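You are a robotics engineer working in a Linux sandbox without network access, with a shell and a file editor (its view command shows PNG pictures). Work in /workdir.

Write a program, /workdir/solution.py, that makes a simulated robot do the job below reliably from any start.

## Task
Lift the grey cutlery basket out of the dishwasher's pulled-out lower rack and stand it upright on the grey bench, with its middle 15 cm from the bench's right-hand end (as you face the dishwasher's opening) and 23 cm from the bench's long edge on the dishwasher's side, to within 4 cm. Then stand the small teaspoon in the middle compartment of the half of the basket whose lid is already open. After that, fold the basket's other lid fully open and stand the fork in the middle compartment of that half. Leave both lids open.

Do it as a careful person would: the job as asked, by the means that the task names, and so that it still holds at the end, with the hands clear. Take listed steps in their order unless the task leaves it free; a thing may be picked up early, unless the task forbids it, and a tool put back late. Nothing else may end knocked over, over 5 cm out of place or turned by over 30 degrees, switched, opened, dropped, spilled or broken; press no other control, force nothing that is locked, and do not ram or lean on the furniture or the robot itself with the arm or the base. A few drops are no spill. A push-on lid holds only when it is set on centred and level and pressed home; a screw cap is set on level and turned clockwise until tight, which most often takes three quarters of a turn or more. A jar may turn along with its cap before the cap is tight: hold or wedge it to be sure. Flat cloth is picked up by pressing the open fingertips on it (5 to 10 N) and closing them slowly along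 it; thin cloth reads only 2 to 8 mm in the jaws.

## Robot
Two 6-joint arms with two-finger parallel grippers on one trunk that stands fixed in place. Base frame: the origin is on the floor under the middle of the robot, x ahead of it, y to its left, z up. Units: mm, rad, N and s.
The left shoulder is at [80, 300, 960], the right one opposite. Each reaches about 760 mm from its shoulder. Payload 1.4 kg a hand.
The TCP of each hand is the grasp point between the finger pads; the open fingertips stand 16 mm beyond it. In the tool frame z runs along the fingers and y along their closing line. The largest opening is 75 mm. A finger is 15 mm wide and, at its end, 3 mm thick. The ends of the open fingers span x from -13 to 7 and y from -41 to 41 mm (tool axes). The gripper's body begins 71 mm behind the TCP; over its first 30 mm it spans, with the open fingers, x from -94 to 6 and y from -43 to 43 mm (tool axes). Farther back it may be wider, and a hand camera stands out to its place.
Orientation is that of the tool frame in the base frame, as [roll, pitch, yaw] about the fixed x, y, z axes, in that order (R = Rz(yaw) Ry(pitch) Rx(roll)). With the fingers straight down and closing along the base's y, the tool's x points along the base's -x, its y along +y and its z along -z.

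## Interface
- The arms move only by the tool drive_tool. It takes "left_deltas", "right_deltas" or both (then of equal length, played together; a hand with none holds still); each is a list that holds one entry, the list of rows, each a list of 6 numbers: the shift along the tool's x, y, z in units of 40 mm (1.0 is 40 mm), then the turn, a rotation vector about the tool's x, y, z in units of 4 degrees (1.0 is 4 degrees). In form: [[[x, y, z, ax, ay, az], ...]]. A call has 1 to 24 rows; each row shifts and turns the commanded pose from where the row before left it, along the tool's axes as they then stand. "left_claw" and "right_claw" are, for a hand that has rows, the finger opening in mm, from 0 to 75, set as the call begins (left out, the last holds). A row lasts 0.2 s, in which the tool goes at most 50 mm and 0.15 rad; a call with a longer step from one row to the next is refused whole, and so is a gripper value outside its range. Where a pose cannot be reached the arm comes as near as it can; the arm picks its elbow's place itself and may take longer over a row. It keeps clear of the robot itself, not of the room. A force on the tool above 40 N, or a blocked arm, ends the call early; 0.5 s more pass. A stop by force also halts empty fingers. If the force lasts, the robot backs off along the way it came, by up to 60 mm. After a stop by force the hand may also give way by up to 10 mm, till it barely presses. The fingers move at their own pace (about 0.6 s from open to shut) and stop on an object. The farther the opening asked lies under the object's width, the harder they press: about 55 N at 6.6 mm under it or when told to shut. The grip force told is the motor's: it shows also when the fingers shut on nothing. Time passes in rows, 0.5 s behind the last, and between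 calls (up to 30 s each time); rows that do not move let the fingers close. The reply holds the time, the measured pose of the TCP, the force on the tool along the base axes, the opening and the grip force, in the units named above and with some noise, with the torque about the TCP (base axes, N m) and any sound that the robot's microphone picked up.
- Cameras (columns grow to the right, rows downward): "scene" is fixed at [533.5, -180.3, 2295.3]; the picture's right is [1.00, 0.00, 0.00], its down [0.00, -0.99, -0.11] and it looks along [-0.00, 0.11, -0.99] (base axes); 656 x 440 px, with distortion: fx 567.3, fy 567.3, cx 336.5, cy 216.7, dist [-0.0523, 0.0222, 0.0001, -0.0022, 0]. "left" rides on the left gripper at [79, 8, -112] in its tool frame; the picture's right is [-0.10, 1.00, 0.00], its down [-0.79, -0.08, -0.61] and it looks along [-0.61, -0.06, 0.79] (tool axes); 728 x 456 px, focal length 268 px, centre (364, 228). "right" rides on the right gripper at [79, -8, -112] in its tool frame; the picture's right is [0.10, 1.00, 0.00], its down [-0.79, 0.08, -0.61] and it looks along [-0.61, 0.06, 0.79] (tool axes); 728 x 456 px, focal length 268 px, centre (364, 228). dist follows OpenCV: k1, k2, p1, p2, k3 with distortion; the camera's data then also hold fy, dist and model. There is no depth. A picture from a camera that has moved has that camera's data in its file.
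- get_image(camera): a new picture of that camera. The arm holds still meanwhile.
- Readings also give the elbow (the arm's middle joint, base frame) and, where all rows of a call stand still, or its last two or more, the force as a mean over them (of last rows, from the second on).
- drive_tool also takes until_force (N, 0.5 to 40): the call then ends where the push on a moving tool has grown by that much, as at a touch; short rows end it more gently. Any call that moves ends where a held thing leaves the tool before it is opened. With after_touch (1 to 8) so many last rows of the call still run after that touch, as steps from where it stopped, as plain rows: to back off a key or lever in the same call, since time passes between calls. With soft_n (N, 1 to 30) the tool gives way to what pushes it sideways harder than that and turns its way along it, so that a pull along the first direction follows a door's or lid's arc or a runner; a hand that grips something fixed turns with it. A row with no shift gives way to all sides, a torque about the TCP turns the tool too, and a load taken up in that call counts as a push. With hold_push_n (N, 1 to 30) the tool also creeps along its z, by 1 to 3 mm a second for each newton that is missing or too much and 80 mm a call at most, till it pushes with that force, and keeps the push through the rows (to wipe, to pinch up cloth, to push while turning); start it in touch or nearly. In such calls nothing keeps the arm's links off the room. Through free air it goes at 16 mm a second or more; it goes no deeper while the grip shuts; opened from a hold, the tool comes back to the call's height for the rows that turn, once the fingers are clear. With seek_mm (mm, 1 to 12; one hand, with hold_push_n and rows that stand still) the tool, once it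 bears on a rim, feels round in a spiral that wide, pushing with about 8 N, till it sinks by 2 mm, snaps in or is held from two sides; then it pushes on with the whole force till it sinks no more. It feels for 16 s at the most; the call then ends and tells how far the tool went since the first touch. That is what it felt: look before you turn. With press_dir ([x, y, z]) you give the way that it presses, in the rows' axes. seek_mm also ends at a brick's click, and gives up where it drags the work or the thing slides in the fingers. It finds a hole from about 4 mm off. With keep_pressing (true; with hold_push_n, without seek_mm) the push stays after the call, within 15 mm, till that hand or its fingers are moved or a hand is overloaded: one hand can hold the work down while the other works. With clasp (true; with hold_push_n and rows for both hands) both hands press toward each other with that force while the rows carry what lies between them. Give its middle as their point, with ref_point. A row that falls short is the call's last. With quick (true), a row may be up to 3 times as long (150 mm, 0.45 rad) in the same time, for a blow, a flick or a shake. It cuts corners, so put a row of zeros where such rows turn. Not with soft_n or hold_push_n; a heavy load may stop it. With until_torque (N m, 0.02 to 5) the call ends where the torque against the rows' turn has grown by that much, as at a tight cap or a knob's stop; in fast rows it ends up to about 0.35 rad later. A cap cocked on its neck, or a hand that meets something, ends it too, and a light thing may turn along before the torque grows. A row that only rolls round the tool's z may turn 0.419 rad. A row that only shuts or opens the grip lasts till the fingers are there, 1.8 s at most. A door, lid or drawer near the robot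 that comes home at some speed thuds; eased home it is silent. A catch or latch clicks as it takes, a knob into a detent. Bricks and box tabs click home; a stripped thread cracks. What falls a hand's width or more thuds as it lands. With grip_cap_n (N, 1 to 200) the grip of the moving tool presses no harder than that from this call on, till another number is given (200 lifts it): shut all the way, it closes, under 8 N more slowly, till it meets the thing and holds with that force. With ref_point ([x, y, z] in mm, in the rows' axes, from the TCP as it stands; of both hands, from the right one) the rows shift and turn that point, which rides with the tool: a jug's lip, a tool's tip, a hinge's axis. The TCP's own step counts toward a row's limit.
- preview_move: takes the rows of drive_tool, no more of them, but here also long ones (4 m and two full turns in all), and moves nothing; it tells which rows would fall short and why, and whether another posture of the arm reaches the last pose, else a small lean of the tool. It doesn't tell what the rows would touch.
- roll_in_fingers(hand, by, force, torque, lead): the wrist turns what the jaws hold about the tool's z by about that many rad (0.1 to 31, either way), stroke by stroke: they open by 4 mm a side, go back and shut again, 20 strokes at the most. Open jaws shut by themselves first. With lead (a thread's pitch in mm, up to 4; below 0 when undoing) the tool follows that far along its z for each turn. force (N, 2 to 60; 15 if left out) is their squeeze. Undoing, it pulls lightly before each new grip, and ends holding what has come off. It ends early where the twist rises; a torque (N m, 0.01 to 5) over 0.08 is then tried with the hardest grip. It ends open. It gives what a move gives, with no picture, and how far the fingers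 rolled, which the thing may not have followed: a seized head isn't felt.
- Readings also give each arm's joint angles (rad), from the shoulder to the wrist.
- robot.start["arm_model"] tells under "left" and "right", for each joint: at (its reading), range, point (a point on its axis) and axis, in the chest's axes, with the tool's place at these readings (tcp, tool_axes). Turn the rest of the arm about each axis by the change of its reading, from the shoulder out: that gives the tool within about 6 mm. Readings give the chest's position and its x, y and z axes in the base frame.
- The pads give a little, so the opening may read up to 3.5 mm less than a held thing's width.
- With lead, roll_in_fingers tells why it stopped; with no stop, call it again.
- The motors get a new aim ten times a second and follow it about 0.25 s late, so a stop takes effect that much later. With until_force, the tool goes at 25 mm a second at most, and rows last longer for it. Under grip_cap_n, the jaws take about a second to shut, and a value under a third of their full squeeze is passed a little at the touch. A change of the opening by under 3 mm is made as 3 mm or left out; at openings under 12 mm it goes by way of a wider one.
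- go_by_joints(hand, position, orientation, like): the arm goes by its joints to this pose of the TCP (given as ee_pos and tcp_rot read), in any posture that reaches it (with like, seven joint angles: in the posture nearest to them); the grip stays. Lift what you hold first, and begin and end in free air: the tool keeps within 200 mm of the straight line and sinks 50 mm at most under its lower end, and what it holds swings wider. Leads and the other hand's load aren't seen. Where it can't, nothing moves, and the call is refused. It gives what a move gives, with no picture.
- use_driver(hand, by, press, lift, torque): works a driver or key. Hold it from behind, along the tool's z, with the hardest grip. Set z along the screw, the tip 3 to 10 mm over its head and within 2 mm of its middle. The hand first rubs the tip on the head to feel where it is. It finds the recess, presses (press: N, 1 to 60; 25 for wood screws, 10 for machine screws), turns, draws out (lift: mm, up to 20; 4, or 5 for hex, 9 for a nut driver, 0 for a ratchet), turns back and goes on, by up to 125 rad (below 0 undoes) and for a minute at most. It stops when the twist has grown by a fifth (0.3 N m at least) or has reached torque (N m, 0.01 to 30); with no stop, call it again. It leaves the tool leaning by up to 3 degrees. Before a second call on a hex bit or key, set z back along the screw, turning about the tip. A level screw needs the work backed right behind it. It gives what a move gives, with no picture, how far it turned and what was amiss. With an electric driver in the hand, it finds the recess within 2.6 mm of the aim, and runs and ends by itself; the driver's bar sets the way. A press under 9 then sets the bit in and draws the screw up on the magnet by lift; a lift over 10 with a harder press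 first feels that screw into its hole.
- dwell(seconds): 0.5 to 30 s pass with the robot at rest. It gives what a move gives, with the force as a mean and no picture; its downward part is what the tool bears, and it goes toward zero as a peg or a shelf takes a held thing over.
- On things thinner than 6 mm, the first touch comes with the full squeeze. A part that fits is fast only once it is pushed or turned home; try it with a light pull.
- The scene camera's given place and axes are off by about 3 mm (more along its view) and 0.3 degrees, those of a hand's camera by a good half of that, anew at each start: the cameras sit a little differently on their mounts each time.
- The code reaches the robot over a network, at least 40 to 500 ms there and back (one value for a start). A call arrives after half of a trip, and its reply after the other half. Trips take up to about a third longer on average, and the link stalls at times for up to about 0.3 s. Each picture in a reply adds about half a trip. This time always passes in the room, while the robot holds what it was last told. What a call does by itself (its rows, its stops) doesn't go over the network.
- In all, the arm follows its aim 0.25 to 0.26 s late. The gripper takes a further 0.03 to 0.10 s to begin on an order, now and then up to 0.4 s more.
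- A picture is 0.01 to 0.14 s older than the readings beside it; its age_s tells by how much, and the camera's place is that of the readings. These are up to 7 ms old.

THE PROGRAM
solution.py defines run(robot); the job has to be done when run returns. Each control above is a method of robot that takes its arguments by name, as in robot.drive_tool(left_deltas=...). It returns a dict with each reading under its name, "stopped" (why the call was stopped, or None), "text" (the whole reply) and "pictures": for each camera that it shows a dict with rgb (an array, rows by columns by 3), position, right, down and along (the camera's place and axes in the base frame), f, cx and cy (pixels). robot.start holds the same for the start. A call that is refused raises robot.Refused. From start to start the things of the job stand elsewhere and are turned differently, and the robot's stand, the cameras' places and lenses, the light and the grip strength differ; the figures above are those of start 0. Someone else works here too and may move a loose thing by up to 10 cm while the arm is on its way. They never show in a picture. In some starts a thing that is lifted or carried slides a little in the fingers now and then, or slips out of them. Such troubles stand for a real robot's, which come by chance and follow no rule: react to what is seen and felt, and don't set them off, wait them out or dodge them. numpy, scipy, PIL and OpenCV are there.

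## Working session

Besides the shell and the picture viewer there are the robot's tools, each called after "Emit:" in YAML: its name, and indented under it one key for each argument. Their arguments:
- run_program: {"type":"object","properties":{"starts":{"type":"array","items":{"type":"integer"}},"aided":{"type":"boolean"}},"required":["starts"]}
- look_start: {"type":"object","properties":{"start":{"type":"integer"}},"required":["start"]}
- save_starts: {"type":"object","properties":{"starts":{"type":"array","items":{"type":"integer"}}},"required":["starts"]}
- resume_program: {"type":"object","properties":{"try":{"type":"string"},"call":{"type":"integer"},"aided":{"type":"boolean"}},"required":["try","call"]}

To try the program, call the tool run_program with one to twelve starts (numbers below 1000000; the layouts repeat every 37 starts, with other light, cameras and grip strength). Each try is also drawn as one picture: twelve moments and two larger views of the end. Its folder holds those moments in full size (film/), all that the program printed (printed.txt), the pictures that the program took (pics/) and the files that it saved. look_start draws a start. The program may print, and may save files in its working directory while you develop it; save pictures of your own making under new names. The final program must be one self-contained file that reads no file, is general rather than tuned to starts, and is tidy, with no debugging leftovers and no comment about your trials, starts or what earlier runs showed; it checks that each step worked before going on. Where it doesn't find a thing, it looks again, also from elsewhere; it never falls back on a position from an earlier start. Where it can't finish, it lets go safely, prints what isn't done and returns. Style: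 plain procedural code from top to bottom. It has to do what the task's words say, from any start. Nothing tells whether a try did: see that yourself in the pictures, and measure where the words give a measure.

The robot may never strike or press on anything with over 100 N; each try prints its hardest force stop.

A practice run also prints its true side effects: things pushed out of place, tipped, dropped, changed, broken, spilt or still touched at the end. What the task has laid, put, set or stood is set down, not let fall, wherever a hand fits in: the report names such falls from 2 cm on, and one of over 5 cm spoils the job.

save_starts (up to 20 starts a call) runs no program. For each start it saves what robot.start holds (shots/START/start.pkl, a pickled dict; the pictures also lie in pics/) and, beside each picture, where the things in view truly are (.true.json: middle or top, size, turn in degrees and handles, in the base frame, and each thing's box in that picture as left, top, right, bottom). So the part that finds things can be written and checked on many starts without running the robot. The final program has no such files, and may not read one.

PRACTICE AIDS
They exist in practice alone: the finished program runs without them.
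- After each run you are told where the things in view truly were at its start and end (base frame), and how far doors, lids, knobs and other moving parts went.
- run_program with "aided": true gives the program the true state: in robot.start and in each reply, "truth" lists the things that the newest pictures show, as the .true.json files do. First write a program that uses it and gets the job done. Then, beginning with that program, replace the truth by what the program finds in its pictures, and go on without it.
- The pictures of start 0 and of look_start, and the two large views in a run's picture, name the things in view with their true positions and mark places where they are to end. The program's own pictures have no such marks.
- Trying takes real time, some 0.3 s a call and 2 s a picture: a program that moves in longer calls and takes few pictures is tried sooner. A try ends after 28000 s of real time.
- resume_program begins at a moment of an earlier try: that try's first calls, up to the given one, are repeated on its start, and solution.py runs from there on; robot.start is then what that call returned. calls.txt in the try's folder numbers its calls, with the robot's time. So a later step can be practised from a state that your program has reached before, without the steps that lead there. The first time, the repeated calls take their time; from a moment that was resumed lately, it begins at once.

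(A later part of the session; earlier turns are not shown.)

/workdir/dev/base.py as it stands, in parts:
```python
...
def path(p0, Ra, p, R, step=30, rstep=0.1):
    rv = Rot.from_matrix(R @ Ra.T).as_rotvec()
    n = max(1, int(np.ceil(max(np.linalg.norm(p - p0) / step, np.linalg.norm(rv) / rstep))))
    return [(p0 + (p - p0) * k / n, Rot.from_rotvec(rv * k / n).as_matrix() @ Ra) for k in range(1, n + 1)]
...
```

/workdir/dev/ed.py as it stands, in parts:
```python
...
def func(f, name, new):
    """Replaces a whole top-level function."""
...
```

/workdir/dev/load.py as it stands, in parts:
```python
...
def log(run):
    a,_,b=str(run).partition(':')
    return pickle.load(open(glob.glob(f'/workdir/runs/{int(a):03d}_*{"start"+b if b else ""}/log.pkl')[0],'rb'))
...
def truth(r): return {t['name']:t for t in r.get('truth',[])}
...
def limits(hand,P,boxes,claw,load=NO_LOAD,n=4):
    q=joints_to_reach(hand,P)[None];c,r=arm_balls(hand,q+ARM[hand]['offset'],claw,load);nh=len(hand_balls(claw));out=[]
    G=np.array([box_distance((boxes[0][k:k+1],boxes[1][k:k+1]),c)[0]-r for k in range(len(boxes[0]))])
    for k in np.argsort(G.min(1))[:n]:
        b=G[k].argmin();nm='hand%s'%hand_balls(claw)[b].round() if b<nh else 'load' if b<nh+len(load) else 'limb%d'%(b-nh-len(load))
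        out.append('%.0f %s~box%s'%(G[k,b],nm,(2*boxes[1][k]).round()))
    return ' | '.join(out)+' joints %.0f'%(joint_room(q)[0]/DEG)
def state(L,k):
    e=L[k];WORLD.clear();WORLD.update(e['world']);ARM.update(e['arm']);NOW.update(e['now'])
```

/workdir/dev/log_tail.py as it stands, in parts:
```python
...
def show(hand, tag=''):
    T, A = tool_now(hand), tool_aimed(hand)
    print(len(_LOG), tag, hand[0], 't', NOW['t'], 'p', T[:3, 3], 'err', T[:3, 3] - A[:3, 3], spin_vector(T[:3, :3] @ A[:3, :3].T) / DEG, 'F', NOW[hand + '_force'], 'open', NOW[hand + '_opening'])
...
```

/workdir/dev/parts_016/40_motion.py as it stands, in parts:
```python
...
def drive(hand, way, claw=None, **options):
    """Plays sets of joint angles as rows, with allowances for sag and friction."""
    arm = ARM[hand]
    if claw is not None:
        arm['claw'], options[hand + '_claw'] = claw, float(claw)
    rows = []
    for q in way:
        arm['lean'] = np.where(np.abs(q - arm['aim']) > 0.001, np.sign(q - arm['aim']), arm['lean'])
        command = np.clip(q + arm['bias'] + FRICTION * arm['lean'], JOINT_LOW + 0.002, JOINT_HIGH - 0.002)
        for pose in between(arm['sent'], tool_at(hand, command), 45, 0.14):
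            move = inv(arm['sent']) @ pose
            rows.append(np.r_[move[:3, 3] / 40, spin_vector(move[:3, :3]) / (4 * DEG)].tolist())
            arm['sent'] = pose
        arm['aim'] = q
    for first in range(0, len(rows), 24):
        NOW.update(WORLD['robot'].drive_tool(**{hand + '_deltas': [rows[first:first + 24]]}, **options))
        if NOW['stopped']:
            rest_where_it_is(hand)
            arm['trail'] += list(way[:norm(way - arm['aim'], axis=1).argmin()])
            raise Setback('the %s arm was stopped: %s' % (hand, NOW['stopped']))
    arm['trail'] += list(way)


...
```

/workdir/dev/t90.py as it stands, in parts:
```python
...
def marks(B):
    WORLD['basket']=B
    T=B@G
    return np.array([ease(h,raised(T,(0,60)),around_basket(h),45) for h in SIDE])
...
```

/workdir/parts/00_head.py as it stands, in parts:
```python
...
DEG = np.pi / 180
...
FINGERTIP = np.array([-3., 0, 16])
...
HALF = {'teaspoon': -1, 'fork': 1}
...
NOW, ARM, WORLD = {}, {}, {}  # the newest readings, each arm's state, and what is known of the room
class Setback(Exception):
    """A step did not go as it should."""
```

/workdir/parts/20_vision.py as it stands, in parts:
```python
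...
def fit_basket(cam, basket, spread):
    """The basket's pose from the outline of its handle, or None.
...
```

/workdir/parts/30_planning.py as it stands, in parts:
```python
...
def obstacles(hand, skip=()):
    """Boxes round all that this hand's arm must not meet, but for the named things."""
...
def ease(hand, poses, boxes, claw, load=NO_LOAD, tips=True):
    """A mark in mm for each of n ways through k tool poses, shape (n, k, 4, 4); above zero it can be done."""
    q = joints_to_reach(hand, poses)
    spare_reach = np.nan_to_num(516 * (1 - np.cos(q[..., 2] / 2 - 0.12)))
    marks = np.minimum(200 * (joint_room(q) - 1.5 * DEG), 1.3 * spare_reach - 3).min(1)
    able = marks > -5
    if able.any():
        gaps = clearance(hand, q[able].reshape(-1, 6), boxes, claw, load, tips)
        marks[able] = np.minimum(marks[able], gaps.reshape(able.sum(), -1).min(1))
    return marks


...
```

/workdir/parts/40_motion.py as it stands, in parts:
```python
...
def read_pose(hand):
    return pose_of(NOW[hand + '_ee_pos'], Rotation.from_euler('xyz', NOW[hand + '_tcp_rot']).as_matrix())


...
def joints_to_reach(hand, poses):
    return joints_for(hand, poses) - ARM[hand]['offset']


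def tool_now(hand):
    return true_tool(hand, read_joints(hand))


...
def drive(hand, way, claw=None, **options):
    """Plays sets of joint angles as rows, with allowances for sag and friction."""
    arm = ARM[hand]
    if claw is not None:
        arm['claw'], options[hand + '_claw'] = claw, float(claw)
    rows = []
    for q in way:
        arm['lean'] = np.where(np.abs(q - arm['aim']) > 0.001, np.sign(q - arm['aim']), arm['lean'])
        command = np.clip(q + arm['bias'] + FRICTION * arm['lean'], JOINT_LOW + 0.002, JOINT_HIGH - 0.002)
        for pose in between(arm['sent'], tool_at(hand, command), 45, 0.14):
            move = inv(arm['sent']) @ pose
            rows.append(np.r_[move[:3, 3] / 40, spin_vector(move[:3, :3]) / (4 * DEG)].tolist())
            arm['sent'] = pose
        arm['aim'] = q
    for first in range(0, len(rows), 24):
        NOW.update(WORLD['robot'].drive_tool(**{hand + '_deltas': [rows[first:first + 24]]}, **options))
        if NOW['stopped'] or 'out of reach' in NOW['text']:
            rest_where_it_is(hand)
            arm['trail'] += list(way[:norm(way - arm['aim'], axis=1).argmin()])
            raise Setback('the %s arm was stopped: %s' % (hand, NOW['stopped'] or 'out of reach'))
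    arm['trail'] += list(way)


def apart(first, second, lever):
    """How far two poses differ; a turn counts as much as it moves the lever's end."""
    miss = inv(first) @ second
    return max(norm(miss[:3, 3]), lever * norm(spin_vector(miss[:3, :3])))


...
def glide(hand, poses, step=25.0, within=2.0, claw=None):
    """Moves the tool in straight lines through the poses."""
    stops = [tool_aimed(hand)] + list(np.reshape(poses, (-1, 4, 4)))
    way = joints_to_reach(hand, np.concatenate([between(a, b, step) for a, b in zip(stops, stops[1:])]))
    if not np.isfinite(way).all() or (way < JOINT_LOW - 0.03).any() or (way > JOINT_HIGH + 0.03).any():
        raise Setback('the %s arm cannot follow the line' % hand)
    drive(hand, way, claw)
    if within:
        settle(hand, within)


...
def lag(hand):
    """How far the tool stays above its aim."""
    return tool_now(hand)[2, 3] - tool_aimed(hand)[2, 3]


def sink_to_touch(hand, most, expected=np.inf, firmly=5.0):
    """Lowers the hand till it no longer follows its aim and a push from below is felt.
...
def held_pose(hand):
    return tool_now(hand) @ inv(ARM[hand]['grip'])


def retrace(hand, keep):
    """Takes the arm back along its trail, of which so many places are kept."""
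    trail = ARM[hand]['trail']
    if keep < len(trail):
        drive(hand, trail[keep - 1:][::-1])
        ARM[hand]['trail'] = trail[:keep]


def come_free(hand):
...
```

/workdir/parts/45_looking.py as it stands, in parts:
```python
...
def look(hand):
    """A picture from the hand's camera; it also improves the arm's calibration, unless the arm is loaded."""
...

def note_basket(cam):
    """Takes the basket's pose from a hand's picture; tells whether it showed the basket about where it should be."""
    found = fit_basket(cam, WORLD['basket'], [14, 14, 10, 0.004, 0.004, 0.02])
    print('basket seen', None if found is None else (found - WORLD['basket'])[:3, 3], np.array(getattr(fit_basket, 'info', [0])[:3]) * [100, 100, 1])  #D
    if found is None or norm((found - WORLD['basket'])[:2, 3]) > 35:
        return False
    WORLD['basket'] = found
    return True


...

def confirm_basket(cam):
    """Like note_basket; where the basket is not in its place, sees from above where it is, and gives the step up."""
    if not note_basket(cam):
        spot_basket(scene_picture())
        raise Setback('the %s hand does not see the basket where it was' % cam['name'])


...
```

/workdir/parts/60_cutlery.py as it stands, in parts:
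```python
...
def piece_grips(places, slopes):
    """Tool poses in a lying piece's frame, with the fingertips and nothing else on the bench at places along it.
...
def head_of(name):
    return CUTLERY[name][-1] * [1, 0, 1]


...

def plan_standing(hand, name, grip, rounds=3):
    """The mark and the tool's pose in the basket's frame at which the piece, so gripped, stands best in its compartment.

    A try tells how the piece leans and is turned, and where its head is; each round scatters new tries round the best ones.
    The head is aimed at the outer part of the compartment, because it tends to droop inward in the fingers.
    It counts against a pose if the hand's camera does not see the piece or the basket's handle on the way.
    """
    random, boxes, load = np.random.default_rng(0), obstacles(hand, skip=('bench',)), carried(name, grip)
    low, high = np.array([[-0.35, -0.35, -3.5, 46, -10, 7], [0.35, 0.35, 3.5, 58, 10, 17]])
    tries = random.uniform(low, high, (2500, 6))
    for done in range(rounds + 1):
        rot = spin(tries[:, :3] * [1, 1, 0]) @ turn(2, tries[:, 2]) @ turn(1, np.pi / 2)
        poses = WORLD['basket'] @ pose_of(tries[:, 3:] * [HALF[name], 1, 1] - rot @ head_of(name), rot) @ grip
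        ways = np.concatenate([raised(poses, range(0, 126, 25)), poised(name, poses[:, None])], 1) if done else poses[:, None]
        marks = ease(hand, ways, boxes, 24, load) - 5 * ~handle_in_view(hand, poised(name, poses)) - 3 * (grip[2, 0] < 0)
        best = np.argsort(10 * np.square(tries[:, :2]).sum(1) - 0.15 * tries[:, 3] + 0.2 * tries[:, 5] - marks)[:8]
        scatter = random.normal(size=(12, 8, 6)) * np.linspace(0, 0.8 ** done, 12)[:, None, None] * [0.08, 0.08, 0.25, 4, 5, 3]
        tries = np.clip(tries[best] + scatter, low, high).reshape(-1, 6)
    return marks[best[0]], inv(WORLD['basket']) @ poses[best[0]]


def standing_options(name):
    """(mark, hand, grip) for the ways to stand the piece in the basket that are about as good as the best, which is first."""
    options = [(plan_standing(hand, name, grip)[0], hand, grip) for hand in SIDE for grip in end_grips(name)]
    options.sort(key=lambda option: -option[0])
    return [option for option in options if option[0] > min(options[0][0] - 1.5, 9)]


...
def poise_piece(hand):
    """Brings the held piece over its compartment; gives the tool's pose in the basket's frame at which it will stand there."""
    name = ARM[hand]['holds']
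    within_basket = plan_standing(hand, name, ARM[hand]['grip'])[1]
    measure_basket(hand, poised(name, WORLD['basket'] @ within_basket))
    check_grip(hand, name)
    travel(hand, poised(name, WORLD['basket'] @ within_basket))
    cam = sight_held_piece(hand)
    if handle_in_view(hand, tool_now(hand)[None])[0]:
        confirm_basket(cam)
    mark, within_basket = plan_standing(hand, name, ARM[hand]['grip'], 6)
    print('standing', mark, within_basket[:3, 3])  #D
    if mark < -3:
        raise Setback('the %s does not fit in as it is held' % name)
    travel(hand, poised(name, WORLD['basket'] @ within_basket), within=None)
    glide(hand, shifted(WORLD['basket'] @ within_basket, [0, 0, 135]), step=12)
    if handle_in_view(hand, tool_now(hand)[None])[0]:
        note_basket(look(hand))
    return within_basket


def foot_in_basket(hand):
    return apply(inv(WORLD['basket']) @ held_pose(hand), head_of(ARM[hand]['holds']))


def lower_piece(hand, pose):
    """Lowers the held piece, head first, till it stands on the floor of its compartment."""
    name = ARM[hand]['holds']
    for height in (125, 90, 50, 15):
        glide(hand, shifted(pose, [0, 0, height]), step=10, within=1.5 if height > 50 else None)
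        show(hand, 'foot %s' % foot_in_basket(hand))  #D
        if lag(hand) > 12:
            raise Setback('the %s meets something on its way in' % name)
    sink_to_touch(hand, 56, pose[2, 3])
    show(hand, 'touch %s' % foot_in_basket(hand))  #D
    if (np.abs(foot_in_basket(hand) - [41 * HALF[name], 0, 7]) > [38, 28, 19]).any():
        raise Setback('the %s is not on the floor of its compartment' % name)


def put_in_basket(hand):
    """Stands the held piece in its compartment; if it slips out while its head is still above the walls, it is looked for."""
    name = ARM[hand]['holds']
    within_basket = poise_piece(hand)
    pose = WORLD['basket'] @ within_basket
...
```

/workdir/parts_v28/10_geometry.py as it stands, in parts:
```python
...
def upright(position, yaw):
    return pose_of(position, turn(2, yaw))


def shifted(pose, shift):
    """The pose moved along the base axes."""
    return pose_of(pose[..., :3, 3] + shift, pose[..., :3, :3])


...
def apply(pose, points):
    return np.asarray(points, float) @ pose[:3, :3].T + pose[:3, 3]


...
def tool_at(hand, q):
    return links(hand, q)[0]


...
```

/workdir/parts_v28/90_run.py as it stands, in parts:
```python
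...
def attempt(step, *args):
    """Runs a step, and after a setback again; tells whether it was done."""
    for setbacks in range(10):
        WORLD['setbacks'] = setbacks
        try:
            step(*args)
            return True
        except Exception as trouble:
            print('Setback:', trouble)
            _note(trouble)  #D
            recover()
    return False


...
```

```bash
cd /workdir && export OMP_NUM_THREADS=1 OPENBLAS_NUM_THREADS=1 && cat > dev/t114.py <<'E'
from load import *
# true against believed place of the held piece in the basket's frame, at the looks of poise_piece
for run in sys.argv[1:]:
    st,L=log(run)
    for k,e in enumerate(L):
        if e['call']=='get_image' and 'poise_piece' in e['where'] and 'measure_basket' not in e['where'] and e['args']['camera']!='scene':
            h=e['args']['camera'];t=truth(e['reply']);n=e['arm'][h]['holds']
            if n not in t or 'cutlery basket' not in t: print(run,k,'no truth',list(t));continue
            b=t['cutlery basket'];B=upright([*b['centre'][:2],710],b['yaw']*DEG)
            if B[:3,0]@e['world']['basket'][:3,0]<0: B=B@upright([0,0,0],np.pi)
            true=apply(inv(B),t[n]['centre']);out=[]
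            for j in (k,k+1):
                state(L,j);NOW.update(e['now']);out.append(apply(inv(WORLD['basket'])@held_pose(h),[0,0,8])-true)
            print(run,k,n,h,'true',true,'err before',out[0],'after',out[1])
E
python3 dev/t114.py 29:97 29:59 29:38 29:39 29:40 29:41 29:43 29:44 29:47 29:48 29:50
```

```text
29:97 165 teaspoon right true [-75.2  16.7 233. ] err before [ 3.5 -0.5 -1.8] after [-7.7 -1.2  4.6]
29:97 170 teaspoon right true [-45.2  19.  213. ] err before [-7.6 -0.5  4.6] after [-2.8 -0.  -0.3]
29:97 236 teaspoon right true [-76.1  17.5 237. ] err before [ 1.  -2.1 -4.6] after [-4.3 -4.8  2.4]
29:97 240 teaspoon right true [-45.6 -11.2 212. ] err before [-5.   0.   3.6] after [-8.1 14.8  6.5]
29:59 230 teaspoon right true [-78.9 -15.5 234. ] err before [ 3.8  1.7 -1.7] after [-2.   6.9  4. ]
29:59 278 teaspoon right true [-83.  -15.8 235. ] err before [ 4.8 -2.2 -3.7] after [-3.4  9.3  2.9]
29:59 367 teaspoon right true [-77.4  21.8 240. ] err before [ 5.2 -2.5 -7.4] after [-5.5 -3.1  0.7]
29:59 489 teaspoon right true [-85.3 -28.6 240. ] err before [ 6.7  3.8 -8.3] after [-3.7  7.7  4.1]Traceback (most recent call last):
  File "/workdir/dev/t114.py", line 13, in <module>
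    state(L,j);NOW.update(e['now']);out.append(apply(inv(WORLD['basket'])@held_pose(h),[0,0,8])-true)
    ~~~~~^^^^^
  File "/workdir/dev/load.py", line 76, in state
    e=L[k];WORLD.clear();WORLD.update(e['world']);ARM.update(e['arm']);NOW.update(e['now'])
      ~^^^
IndexError: list index out of range
```

```bash
cd /workdir && export OMP_NUM_THREADS=1 OPENBLAS_NUM_THREADS=1 && python3 dev/t114.py 29:38 29:39 29:40 29:41 29:43 29:44 29:47 29:48 29:50; cat dev/v5.py; python3 dev/v5.py 0.9 2 29:97/166,29:97/171,29:97/237,29:97/241
```

```text
29:38 160 teaspoon left true [-78.6  -3.1 234. ] err before [ 4.6  0.6 -0.9] after [ 3.1 -0.5 -1.2]
29:38 165 teaspoon left true [-52.6   0.3 222. ] err before [ 5.  -0.3 -0.9] after [ 3.7  0.3 -0.8]
29:38 276 fork right true [ 82.   -2.2 258. ] err before [-3.   1.4 -0.8] after [-2.   3.5  1.9]
29:38 280 fork right true [ 46.8  -1.7 235. ] err before [-0.5  1.6  4. ] after [-3.6  0.4  0.6]
29:39 119 teaspoon left true [-78.9   4.7 229. ] err before [ 3.7 -1.6  2.8] after [ 1.  -2.1  0.1]
29:39 123 teaspoon left true [-52.7   3.5 213. ] err before [ 3.  -0.8  2.5] after [1.8 0.1 0.3]
29:39 352 fork right true [ 75.4   0.5 252. ] err before [-5.4 -0.4  3. ] after [-2.4  1.4  6.2]
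29:39 356 fork right true [ 42.8  -5.1 232. ] err before [-1.1  3.6  6.8] after [-4.7  0.3  5.5]
29:40 81 teaspoon left true [-78.1   1.8 240. ] err before [ 2.3 -3.2 -5.6] after [ 1.6 -4.  -2.7]
29:40 86 teaspoon left true [-49.6   7.4 218. ] err before [ 0.8 -3.7 -0.3] after [ 0.5 -5.2 -1. ]
29:40 210 fork right true [ 87.1  -0.5 254. ] err before [-6.6 -0.3  3.1] after [-5.8 -0.7  3.7]
29:40 214 fork right true [ 58.7   1.2 237. ] err before [-10.4  -0.2   1.6] after [-8.1 -2.4  2.9]
29:41 80 teaspoon left true [-78.3  -4.1 236. ] err before [ 2.1  0.8 -7. ] after [ 2.4 -3.  -2.5]
29:41 85 teaspoon left true [-54.1   2.  217. ] err before [ 4.4 -2.3 -1.4] after [ 1.9 -2.2 -1.9]
29:41 239 fork right true [ 79.5  -4.9 253. ] err before [-4.5  2.5  2.5] after [-2.2 -0.3 -1.4]
29:41 242 fork right true [ 50.2  -7.1 240. ] err before [-2.9  1.5 -0.4] after [-0.2  3.8  0. ]
29:43 141 teaspoon left true [-73.7  -6.  229. ] err before [-0.2  3.4  2.3] after [-2.7  2.7  0.4]
29:43 147 teaspoon left true [-45.1  -0.9 217. ] err before [-4.9  3.6  1.8] after [-4.4  1.6  1.1]
29:43 382 fork right true [ 85.1  -2.5 256. ] err before [-2.5  2.4  0.9] after [-1.6  1.   5.7]
29:43 386 fork right true [ 49.7  -1.  231. ] err before [-0.8 -0.6  7.8] after [-1.2 -1.6  4.9]
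29:44 79 teaspoon left true [-72.5   5.6 237. ] err before [ 0.7 -3.6 -2.2] after [-0.6 -4.9  4.4]
29:44 82 teaspoon left true [-48.    2.5 216. ] err before [ 2.5 -5.8  3.8] after [ 0.5 -4.   3.9]
29:44 189 fork right true [ 74.3  -2.9 250. ] err before [0.5 1.  3.3] after [-1.2  1.5  2.4]
29:44 192 fork right true [ 48.1  -1.6 238. ] err before [-1.6  0.7  2.4] after [-1.   0.7  2. ]
29:47 120 teaspoon left true [-73.7  -6.  229. ] err before [-0.5  1.6  4.1] after [ 0.5 -2.6  0.9]
29:47 124 teaspoon left true [-52.4  -0.7 216. ] err before [ 2.5 -2.9  1. ] after [-0.1 -1.8  1.2]
29:47 231 fork right true [ 73.    0.7 254. ] err before [-3.3 -0.2  0.3] after [-2.7 -0.6  3.6]
29:47 236 fork right true [ 53.8  -5.1 235. ] err before [-3.9  0.3  6.7] after [-3.5  3.9  4.3]
29:48 157 teaspoon left true [-72.5  -6.7 233. ] err before [-3.6  3.3  2.4] after [-4.7  1.8  2.7]
29:48 161 teaspoon left true [-47.1  -1.4 215. ] err before [-2.7  0.6  1.2] after [-5.3  2.2  3.2]
29:48 263 fork right true [ 76.4   3.6 257. ] err before [-4.5 -2.1 -0.1] after [-4.3 -2.6  1.8]
29:48 268 fork right true [ 50.4  -8.  236. ] err before [-4.2  1.7  2.7] after [-3.6  2.7  1.8]
29:50 155 teaspoon left true [-81.1  -4.4 230. ] err before [ 7.1 -0.   1.7] after [ 2.9  0.6 -1.1]
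29:50 160 teaspoon left true [-51.9   2.4 219. ] err before [ 1.3  1.4 -0.5] after [ 1.5  1.3 -0.5]
29:50 272 fork right true [ 83.1  -4.4 257. ] err before [-2.5  3.3 -0.9] after [-7.5  1.5  4.2]
29:50 277 fork right true [ 52.7   2.9 237. ] err before [-8.4 -0.3  2.4] after [-6.8 -2.6  1.8]
from load import *
# v5.py RUN:call,call ... : montage of the pictures of these calls with overlays
ims=[];sc=float(sys.argv[1]);cols=int(sys.argv[2])
for a in sys.argv[3:]:
    run,calls=a.split('/');st,L=log(run)
    for n in map(int,calls.split(',')):
        k=n-1;c=logged_cam(L,k);im=bgr(c['rgb'],sc,0.7);W=c['world']
        if 'basket' in W: draw_basket(im,c,W['basket'],sc)
        if c['name']!='scene' and c['arm'][c['name']]['holds'] in CUTLERY:
            A=c['arm'][c['name']];dots(im,c,apply(c['tool']@inv(A['grip']),outline_of(A['holds'])[0][::3]),(0,255,255),sc)
        for nm,p in W['lying'].items(): dots(im,c,apply(p,outline_of(nm)[0][::3]),(255,255,0),sc)
        cv2.putText(im,'%s %d %s'%(run,n,'/'.join(c['e']['where'][-3:-1])),(4,14),0,.5,(0,255,255));ims.append(im)
cv2.imwrite('/workdir/view/a.png',grid(ims,cols))Traceback (most recent call last):
  File "/workdir/dev/v5.py", line 5, in <module>
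    run,calls=a.split('/');st,L=log(run)
    ^^^^^^^^^
ValueError: too many values to unpack (expected 2)
```

View /workdir/view/a.png

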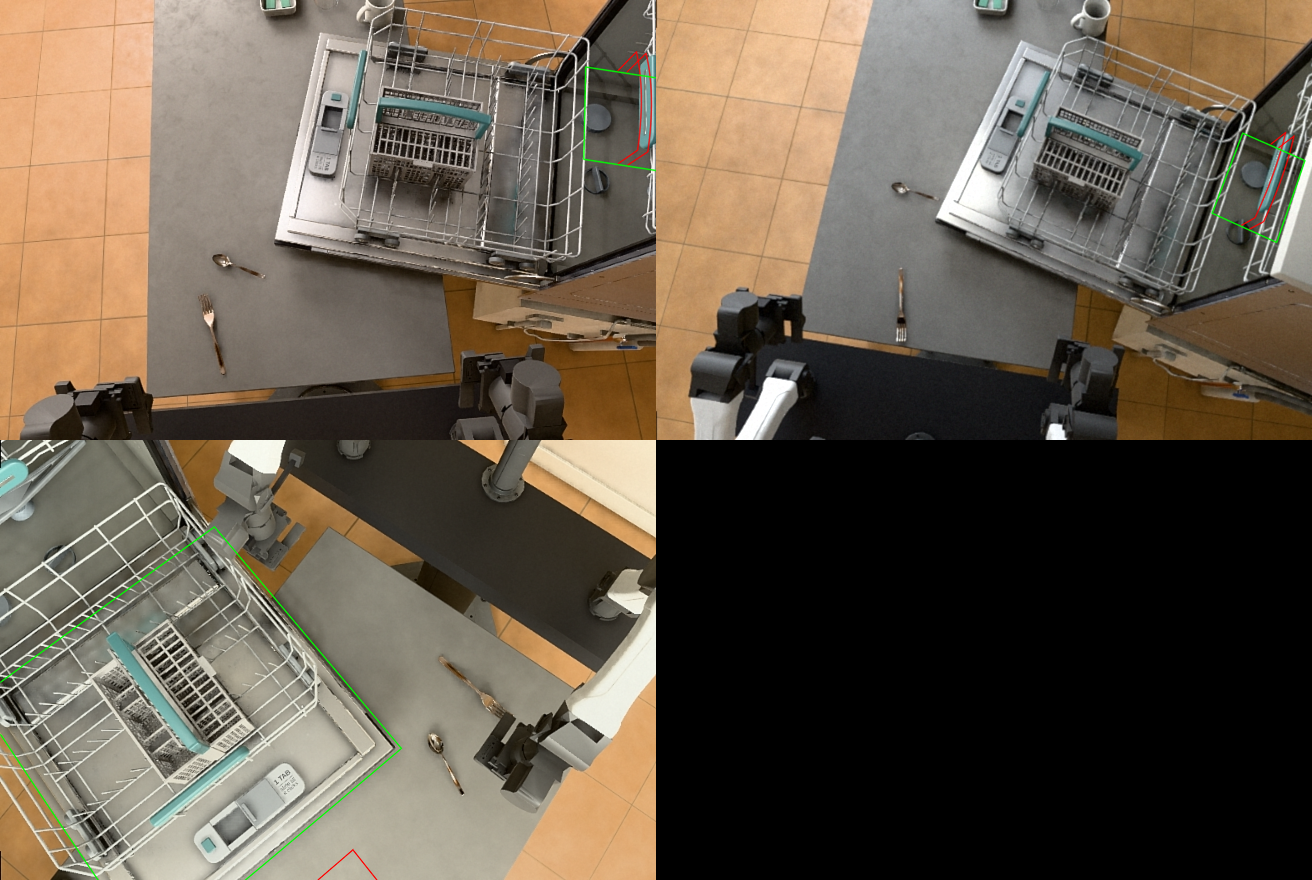

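```bash
cd /workdir && export OMP_NUM_THREADS=1 OPENBLAS_NUM_THREADS=1 && python3 dev/v5.py 0.9 2 29:97/166,171,237,241
```

```text
(no output)
```

View /workdir/view/a.png

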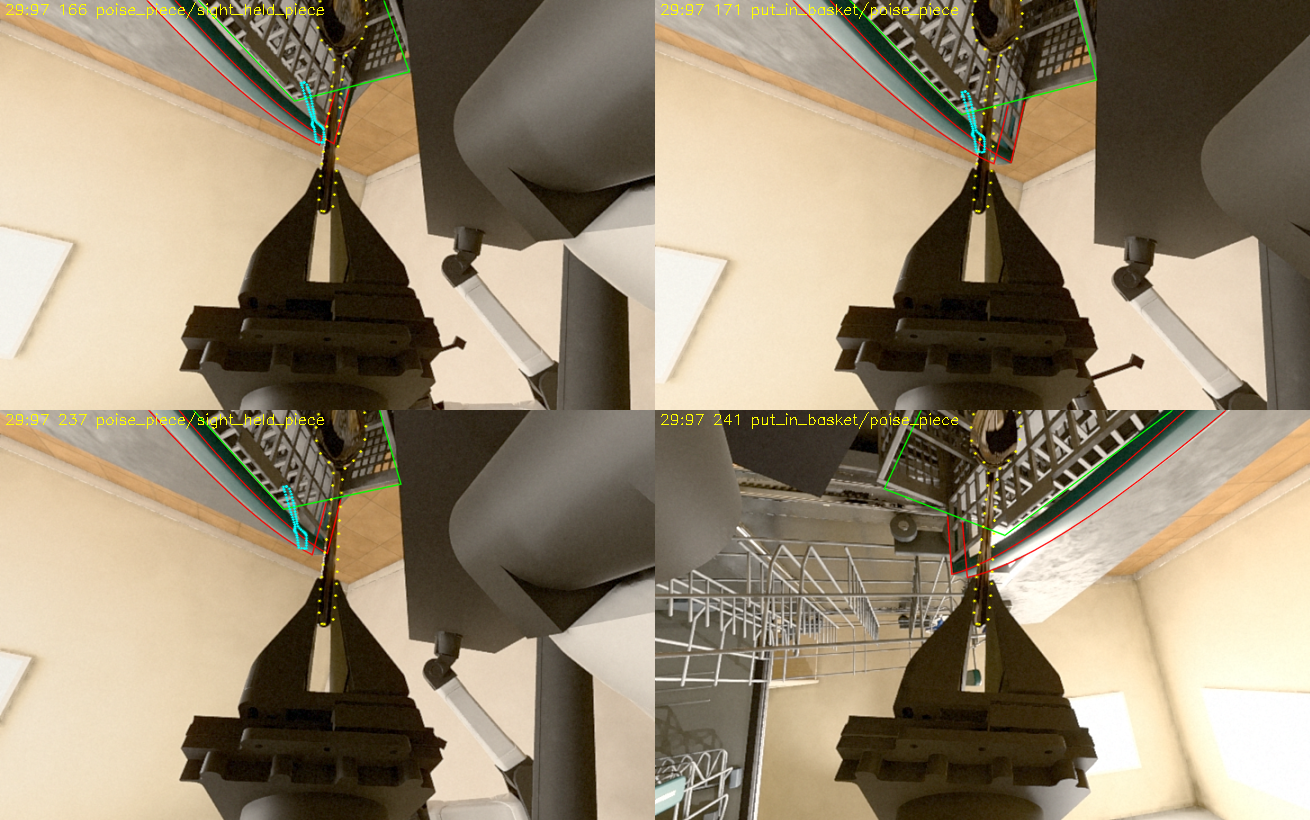

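```bash
cd /workdir && export OMP_NUM_THREADS=1 OPENBLAS_NUM_THREADS=1 && cp -r parts parts_v29 && python3 - <<'E'
import sys;sys.path.insert(0,'/workdir/dev');from ed import *
sub('00','''    """A step did not go as it should."""
''','''    """A step did not go as it should."""


class OutOfReach(Setback):
    """The arm cannot go where it is sent."""
''')
sub('40',"""            raise Setback('the %s arm was stopped: %s' % (hand, NOW['stopped'] or 'out of reach'))
""","""            if NOW['stopped']:
                raise Setback('the %s arm was %s' % (hand, NOW['stopped']))
            raise OutOfReach('the %s arm falls short' % hand)
""")
sub('40',"raise Setback('the %s arm cannot follow the line' % hand)","raise OutOfReach('the %s arm cannot follow the line' % hand)")
func('40','retrace','''def retrace(hand, keep):
    """Takes the arm back along its trail, of which so many places are kept; it joins the trail where that first came near."""
    trail = ARM[hand]['trail']
    if keep < len(trail):
        away = np.array([apart(tool_at(hand, q), read_pose(hand), 100) for q in trail[keep:]])
        drive(hand, trail[keep - 1:keep + np.argmax(away < away.min() + 10)][::-1])
        ARM[hand]['trail'] = trail[:keep]
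''')
func('45','note_basket','''def note_basket(cam, trust=1.0):
    """Takes the basket's pose from a hand's picture; tells whether it showed the basket about where it should be.

    Of a small change, only the trusted part is taken over.
    """
    found = fit_basket(cam, WORLD['basket'], [14, 14, 10, 0.004, 0.004, 0.02])
    print('basket seen', None if found is None else (found - WORLD['basket'])[:3, 3], np.array(getattr(fit_basket, 'info', [0])[:3]) * [100, 100, 1])  #D
    if found is None or norm((found - WORLD['basket'])[:2, 3]) > 35:
        return False
    change = (found - WORLD['basket'])[:3, 3]
    WORLD['basket'] = shifted(found, (trust - 1) * change * (norm(change) < 20))
    return True
''')
sub('45','''def confirm_basket(cam):''','''def confirm_basket(cam, trust=1.0):''')
sub('45','''    if not note_basket(cam):''','''    if not note_basket(cam, trust):''')
sub('60','def plan_standing(hand, name, grip, rounds=3):','def plan_standing(hand, name, grip, rounds=3, highest=17):')
sub('60','[0.35, 0.35, 3.5, 58, 10, 17]]','[0.35, 0.35, 3.5, 58, 10, highest]]')
sub('60','''        confirm_basket(cam)
    mark, within_basket = plan_standing(hand, name, ARM[hand]['grip'], 6)
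    print('standing', mark, within_basket[:3, 3])  #D
    if mark < -3:
        raise Setback('the %s does not fit in as it is held' % name)
''','''        confirm_basket(cam, 0.5)
    for highest in (17, 26, 36):
        mark, within_basket = plan_standing(hand, name, ARM[hand]['grip'], 6, highest)
        print('standing', mark, within_basket[:3, 3], highest)  #D
        if mark > 0:
            break
    if mark < -3:
        raise Setback('the %s does not fit in as it is held' % name)
''')
sub('60','        note_basket(look(hand))','        note_basket(look(hand), 0.5)')
func('60','lower_piece','''def lower_piece(hand, pose):
    """Lowers the held piece, head first, to the floor of its compartment, or nearly so where the arm goes no deeper."""
    name, highest = ARM[hand]['holds'], 26
    try:
        for height in (125, 90, 50, 15):
            glide(hand, shifted(pose, [0, 0, height]), step=10, within=1.5 if height > 50 else None)
            show(hand, 'foot %s' % foot_in_basket(hand))  #D
            if lag(hand) > 12:
                raise Setback('the %s meets something on its way in' % name)
        rest = foot_in_basket(hand)[2] - 8
        sink_to_touch(hand, rest + 42, tool_now(hand)[2, 3] - rest)
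    except OutOfReach:
        highest = 38 + WORLD['setbacks']
    show(hand, 'touch %s %s' % (foot_in_basket(hand), highest))  #D
    x, y, z = foot_in_basket(hand)
    if abs(x - 41 * HALF[name]) > 38 or abs(y) > 28 or not -12 < z < highest:
        raise Setback('the %s is not on the floor of its compartment' % name)
''')
sub('90','''        try:
            step(*args)
''','''        try:
            if any(arm['holds'] for arm in ARM.values()):
                raise Setback('a hand is not free')
            step(*args)
''')
E
cat > /tmp/x.py <<'E'
import sys;sys.path.insert(0,'/workdir/dev')
from load import *
st,L=log('29:59')
for k in (231,279,368,490):
    state(L,k);h='right'
    for hi in (17,26,36):
        m,P=plan_standing(h,'teaspoon',ARM[h]['grip'],6,hi);print(k,hi,round(m,1),apply(P@inv(ARM[h]['grip']),head_of('teaspoon')),joints_to_reach(h,WORLD['basket']@P)/DEG,limits(h,WORLD['basket']@P,obstacles(h,skip=('bench',)),24,ARM[h]['load'],2))
E
python3 /tmp/x.py
```

```text
231 17 -5.1 [-57.2   3.9   7. ] [-33.2 -48.5 174.9  30.8  45.  -56.1] -52 hand[  87.    0. -114.   22.]~box[242. 864.  63.] | -0 hand[  40.    0. -112.   12.]~box[96. 96. 69.] joints 0
231 26 -5.1 [-57.8  10.    8. ] [ 18.6 -49.9 174.9  18.2 107.7  16.9] -36 hand[  87.    0. -114.   22.]~box[242. 864.  63.] | -10 hand[  60.    0. -112.   12.]~box[96. 96. 69.] joints 0
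231 36 -2.9 [-54.9  -1.   13.6] [-12.  -16.8 157.2  38.8  53.6 -85.2] -3 hand[-32. -34. -73.  12.]~box[ 9. 40.  6.] | -3 hand[-46. -26. -25.   2.]~box[ 70. 198.   6.] joints 18
279 17 -5.1 [-58.   -4.3   7. ] [ 28.5 -40.4 174.9  12.9 121.   24. ] -45 hand[  87.    0. -114.   22.]~box[242. 864.  63.] | -6 hand[  60.    0. -112.   12.]~box[96. 96. 69.] joints 0
279 26 -2.8 [-55.4  -0.    9.7] [-13.5 -15.6 158.   37.9  53.  -88.7] -3 load~box[162.  85.  90.] | -2 hand[-57. -29. -35.   2.]~box[ 70. 198.   6.] joints 17
279 36 -3.1 [-57.4   1.8  12.1] [-12.3 -16.4 157.7  38.5  53.5 -86.8] -3 hand[-57. -29. -35.   2.]~box[ 70. 198.   6.] | -2 hand[  87.    0. -114.   22.]~box[242. 864.  63.] joints 17
368 17 -5.1 [-58.   -7.7   7. ] [-44.4 -22.7 166.8  27.5  37.8 -68.8] -52 hand[  87.    0. -114.   22.]~box[242. 864.  63.] | 3 load~box[162.  85.  90.] joints 8
368 26 -0.1 [-46.7  -0.3   7. ] [-15.7 -18.8 160.   36.   48.4 -90.1] 0 hand[-57. -29. -35.   2.]~box[ 70. 198.   6.] | 0 hand[  87.    0. -114.   22.]~box[242. 864.  63.] joints 15
368 36 7.7 [-52.7  -0.5  35.9] [  7.7 -41.8 162.4  36.8 119.   56.6] 8 hand[  87.    0. -114.   22.]~box[242. 864.  63.] | 8 load~box[162.  85.  90.] joints 13
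490 17 -5.1 [-58.    4.7   7. ] [ 21.2 -43.5 174.9  14.  113.8  21.1] -40 hand[  87.    0. -114.   22.]~box[242. 864.  63.] | -6 hand[  60.    0. -112.   12.]~box[96. 96. 69.] joints 0
490 26 -5.0 [-58.    7.    7.5] [ 14.3 -45.2 174.9  13.3 103.    9.8] -36 hand[  87.    0. -114.   22.]~box[242. 864.  63.] | -8 hand[  87.    0. -114.   22.]~box[96. 96. 69.] joints 0
490 36 -5.0 [-56.7  10.    7.5] [  2.7 -48.5 174.9  19.  105.9  31.4] -33 hand[  87.    0. -114.   22.]~box[242. 864.  63.] | -10 hand[  87.    0. -114.   22.]~box[96. 96. 69.] joints 0
```

```bash
cd /workdir && export OMP_NUM_THREADS=1 OPENBLAS_NUM_THREADS=1 && python3 - <<'E'
import sys;sys.path.insert(0,'/workdir/dev');from ed import *
sub('30','''        marks[able] = np.minimum(marks[able], gaps.reshape(able.sum(), -1).min(1))
    return marks
''','''        marks[able] = np.minimum(marks[able], gaps.reshape(able.sum(), -1).min(1))
    return marks - 50 * ~able
''')
E
cat > /tmp/x.py <<'E'
import sys;sys.path.insert(0,'/workdir/dev')
from load import *
for run,ks in (('29:59',(231,279,368,490)),('29:97',(166,237))):
  st,L=log(run)
  for k in ks:
    state(L,k);h='right'
    for hi in (17,26,36):
        t0=time.time();m,P=plan_standing(h,'teaspoon',ARM[h]['grip'],6,hi);print(k,hi,round(m,1),apply(P@inv(ARM[h]['grip']),head_of('teaspoon')),(P@inv(ARM[h]['grip']))[:2,0]*57,joints_to_reach(h,WORLD['basket']@P)/DEG,limits(h,WORLD['basket']@P,obstacles(h,skip=('bench',)),24,ARM[h]['load'],2),round(time.time()-t0,1))
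E
python3 /tmp/x.py
```

```text
231 17 -3.9 [-57.4  -5.4   7.2] [ -3.6 -19.4] [-14.4 -14.6 157.7  38.   53.3 -88.6] -4 hand[  87.    0. -114.   22.]~box[242. 864.  63.] | -4 hand[-57. -29. -35.   2.]~box[ 70. 198.   6.] joints 17 0.2
231 26 -3.4 [-54.8   1.6  11.6] [ -3.6 -19.1] [-12.  -16.7 157.7  38.   53.1 -85. ] -3 hand[-57. -29. -35.   2.]~box[ 70. 198.   6.] | -3 hand[-32. -34. -73.  12.]~box[ 9. 40.  6.] joints 17 0.2
231 36 5.9 [-57.1  -2.8  35.1] [-4.  19.3] [  1.2 -40.1 163.1  33.8 115.5  53.6] 6 load~box[162.  85.  90.] | 6 load~box[  5. 226. 128.] joints 12 0.2
279 17 -2.8 [-56.5  -0.9   7. ] [ -3.2 -19. ] [-14.3 -14.4 158.1  37.1  52.8 -88.7] -3 hand[-57. -29. -35.   2.]~box[ 70. 198.   6.] | -3 hand[  87.    0. -114.   22.]~box[242. 864.  63.] joints 17 0.2
279 26 -2.4 [-53.7  -1.4   7.7] [ -2.2 -19.2] [-14.5 -15.1 158.4  37.   52.5 -89.4] -2 hand[-57. -29. -35.   2.]~box[ 70. 198.   6.] | -2 load~box[162.  85.  90.] joints 17 0.2
279 36 5.2 [-53.2  -2.3  36. ] [-3.7 19.5] [  0.4 -37.4 162.4  31.6 114.8  53. ] 5 hand[-46.  26. -25.   2.]~box[ 70. 198.   6.] | 6 load~box[162.  85.  90.] joints 13 0.2
368 17 -4.0 [-58.   -1.9  14.1] [ -9.7 -16.4] [ -8.2 -21.4 158.4  34.1  54.9 -72.7] -4 hand[-35. -23. -15.   2.]~box[ 70. 198.   6.] | -3 hand[  87.    0. -114.   22.]~box[242. 864.  63.] joints 17 0.2
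368 26 -3.3 [-58.   -7.5  10.3] [ -6.8 -15.6] [-15.3 -16.7 156.9  39.   51.  -87.6] -3 hand[-46. -26. -25.   2.]~box[ 70. 198.   6.] | -1 hand[  87.    0. -114.   22.]~box[242. 864.  63.] joints 18 0.2
368 36 5.6 [-57.1  -0.8  30.8] [-3.  19.2] [  8.2 -35.7 161.1  34.9 119.2  56.1] 6 load~box[162.  85.  90.] | 6 hand[  87.    0. -114.   22.]~box[242. 864.  63.] joints 14 0.2
490 17 -0.3 [-57.2  -4.9   7. ] [ -3.1 -19.5] [-14.4 -15.8 159.5  36.2  53.  -91.4] -0 hand[  87.    0. -114.   22.]~box[242. 864.  63.] | -0 hand[ 5. 20. -5.  2.]~box[  5. 226. 128.] joints 15 0.2
490 26 -0.6 [-55.1  -3.8   7. ] [ -2.9 -19.3] [-14.3 -15.6 159.4  35.8  52.7 -91.1] -1 hand[-57. -29. -35.   2.]~box[ 70. 198.   6.] | 0 load~box[162.  85.  90.] joints 16 0.2
490 36 -1.0 [-55.   -2.5  13.3] [ -2.8 -19.5] [-13.3 -18.4 159.2  37.6  53.  -89.6] -1 hand[-57. -29. -35.   2.]~box[ 70. 198.   6.] | -0 hand[  87.    0. -114.   22.]~box[242. 864.  63.] joints 16 0.2
166 17 5.5 [-55.7   5.6  16.7] [-1.6 17.2] [ 18.2 -34.5 162.3  38.9 130.4  77.3] 6 load~box[  5. 226. 128.] | 6 hand[  87.    0. -114.   22.]~box[242. 864.  63.] joints 13 0.2
166 26 8.2 [-53.5  -2.1  26. ] [-1.8 14.9] [ 16.6 -48.1 165.8  37.  128.9  61.9] 8 load~box[162.  85.  90.] | 8 hand[-46.  26. -25.   2.]~box[ 70. 198.   6.] joints 9 0.2
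166 36 13.3 [-51.6  -7.5  36. ] [ -1.  -17.7] [-13.4 -62.2 167.6  44.8  58.  -64.8] 13 hand[-35. -23. -15.   2.]~box[ 70. 198.   6.] | 13 load~box[  5. 226. 128.] joints 7 0.2
237 17 5.8 [-52.3   7.5  16. ] [-1.7 18.9] [ 17.8 -46.4 167.   37.1 126.4  68. ] 6 hand[  87.    0. -114.   22.]~box[242. 864.  63.] | 6 hand[-46.  26. -25.   2.]~box[ 70. 198.   6.] joints 8 0.2
237 26 9.4 [-52.6  -7.9  26. ] [ -1.5 -18.9] [ -7.4 -60.  168.7  43.   60.  -64.2] 9 hand[  87.    0. -114.   22.]~box[242. 864.  63.] | 10 hand[-46. -26. -25.   2.]~box[ 70. 198.   6.] joints 6 0.2
237 36 12.7 [-50.   -7.9  33. ] [  0.  -19.4] [ -6.7 -64.3 168.3  45.4  60.4 -63.2] 13 hand[  5.  23. -15.   2.]~box[242. 864.  63.] | 13 hand[-35. -23. -15.   2.]~box[ 70. 198.   6.] joints 7 0.2
```

```bash
cd /workdir && export OMP_NUM_THREADS=1 OPENBLAS_NUM_THREADS=1 && cat > /tmp/x.py <<'E'
import sys;sys.path.insert(0,'/workdir/dev')
from load import *
src=open('/workdir/parts/60_cutlery.py').read();a=src.index('def plan_standing');b=src.index('def standing_options')
exec(src[a:b].replace('def plan_standing','def ps2').replace('[[-0.35, -0.35, -3.5, 46, -10, 7], [0.35, 0.35, 3.5, 58, 10, highest]]','[[-0.5, -0.35, -3.5, 46, -16, 7], [0.5, 0.35, 3.5, 58, 16, highest]]'))
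exec(src[a:b].replace('def plan_standing','def ps3').replace('2500','10000'))
for run,ks in (('29:59',(231,368)),('29:97',(166,237))):
  st,L=log(run)
  for k in ks:
    state(L,k);h='right';print(run,k,apply(ARM[h]['grip'],FINGERTIP))
    for nm,f in (('now',plan_standing),('lean',ps2),('more',ps3)):
        print('  ',nm,[round(float(f(h,'teaspoon',ARM[h]['grip'],6,hi)[0]),1) for hi in (17,26,36)])
    for p in (-48,-58):
        print('  ',p,[(round(np.arcsin(-g[2,2])/DEG),'u' if g[2,0]<0 else '',round(float(ps3(h,'teaspoon',g,6,17)[0]),1)) for g in piece_grips([p],[40,48,56,64,74])])
E
python3 /tmp/x.py
```

```text
29:59 231 [-46.1   1.8   4.2]
   now [-3.9, -3.4, 5.9]
   lean [0.2, 3.7, 7.3]
   more [-4.0, -3.6, 7.2]
   -48 [(48, 'u', -9.3), (56, '', -2.4), (56, 'u', -11.2), (64, '', -5.8), (64, 'u', -12.4), (74, '', -5.3), (74, 'u', -14.5)]
   -58 [(48, 'u', -9.3), (56, '', -3.0), (56, 'u', -12.6), (64, '', -4.4), (64, 'u', -12.9), (74, '', -7.9), (74, 'u', -17.7)]
29:59 368 [-51.6  -0.6   4.1]
   now [-4.0, -3.3, 5.6]
   lean [2.0, 5.7, 8.5]
   more [1.3, 2.2, 8.8]
   -48 [(48, 'u', -9.8), (56, '', 0.5), (56, 'u', -11.1), (64, '', -2.7), (64, 'u', -12.7), (74, '', -5.0), (74, 'u', -14.6)]
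   -58 [(48, 'u', -12.6), (56, '', 1.3), (56, 'u', -9.8), (64, '', -3.7), (64, 'u', -12.3), (74, '', -6.5), (74, 'u', -18.4)]
29:97 166 [-52.4   0.5   3.8]
   now [5.5, 8.2, 13.3]
   lean [6.1, 8.7, 11.5]
   more [6.2, 10.5, 14.1]
   -48 [(48, 'u', -7.7), (56, '', 4.4), (56, 'u', -11.1), (64, '', -4.7), (64, 'u', -13.7), (74, '', -6.6), (74, 'u', -16.1)]
   -58 [(48, 'u', -7.4), (56, '', 9.1), (56, 'u', -9.6), (64, '', -3.3), (64, 'u', -13.3), (74, '', -7.2), (74, 'u', -14.4)]
29:97 237 [-50.6   0.7   3.8]
   now [5.8, 9.4, 12.7]
   lean [6.0, 8.4, 9.6]
   more [6.5, 10.4, 14.1]
   -48 [(48, 'u', -7.4), (56, '', 4.9), (56, 'u', -11.6), (64, '', -5.6), (64, 'u', -16.4), (74, '', -12.6), (74, 'u', -19.5)]
   -58 [(48, 'u', -7.2), (56, '', 7.8), (56, 'u', -10.2), (64, '', -1.8), (64, 'u', -91.0), (74, '', -9.0), (74, 'u', -18.1)]
```

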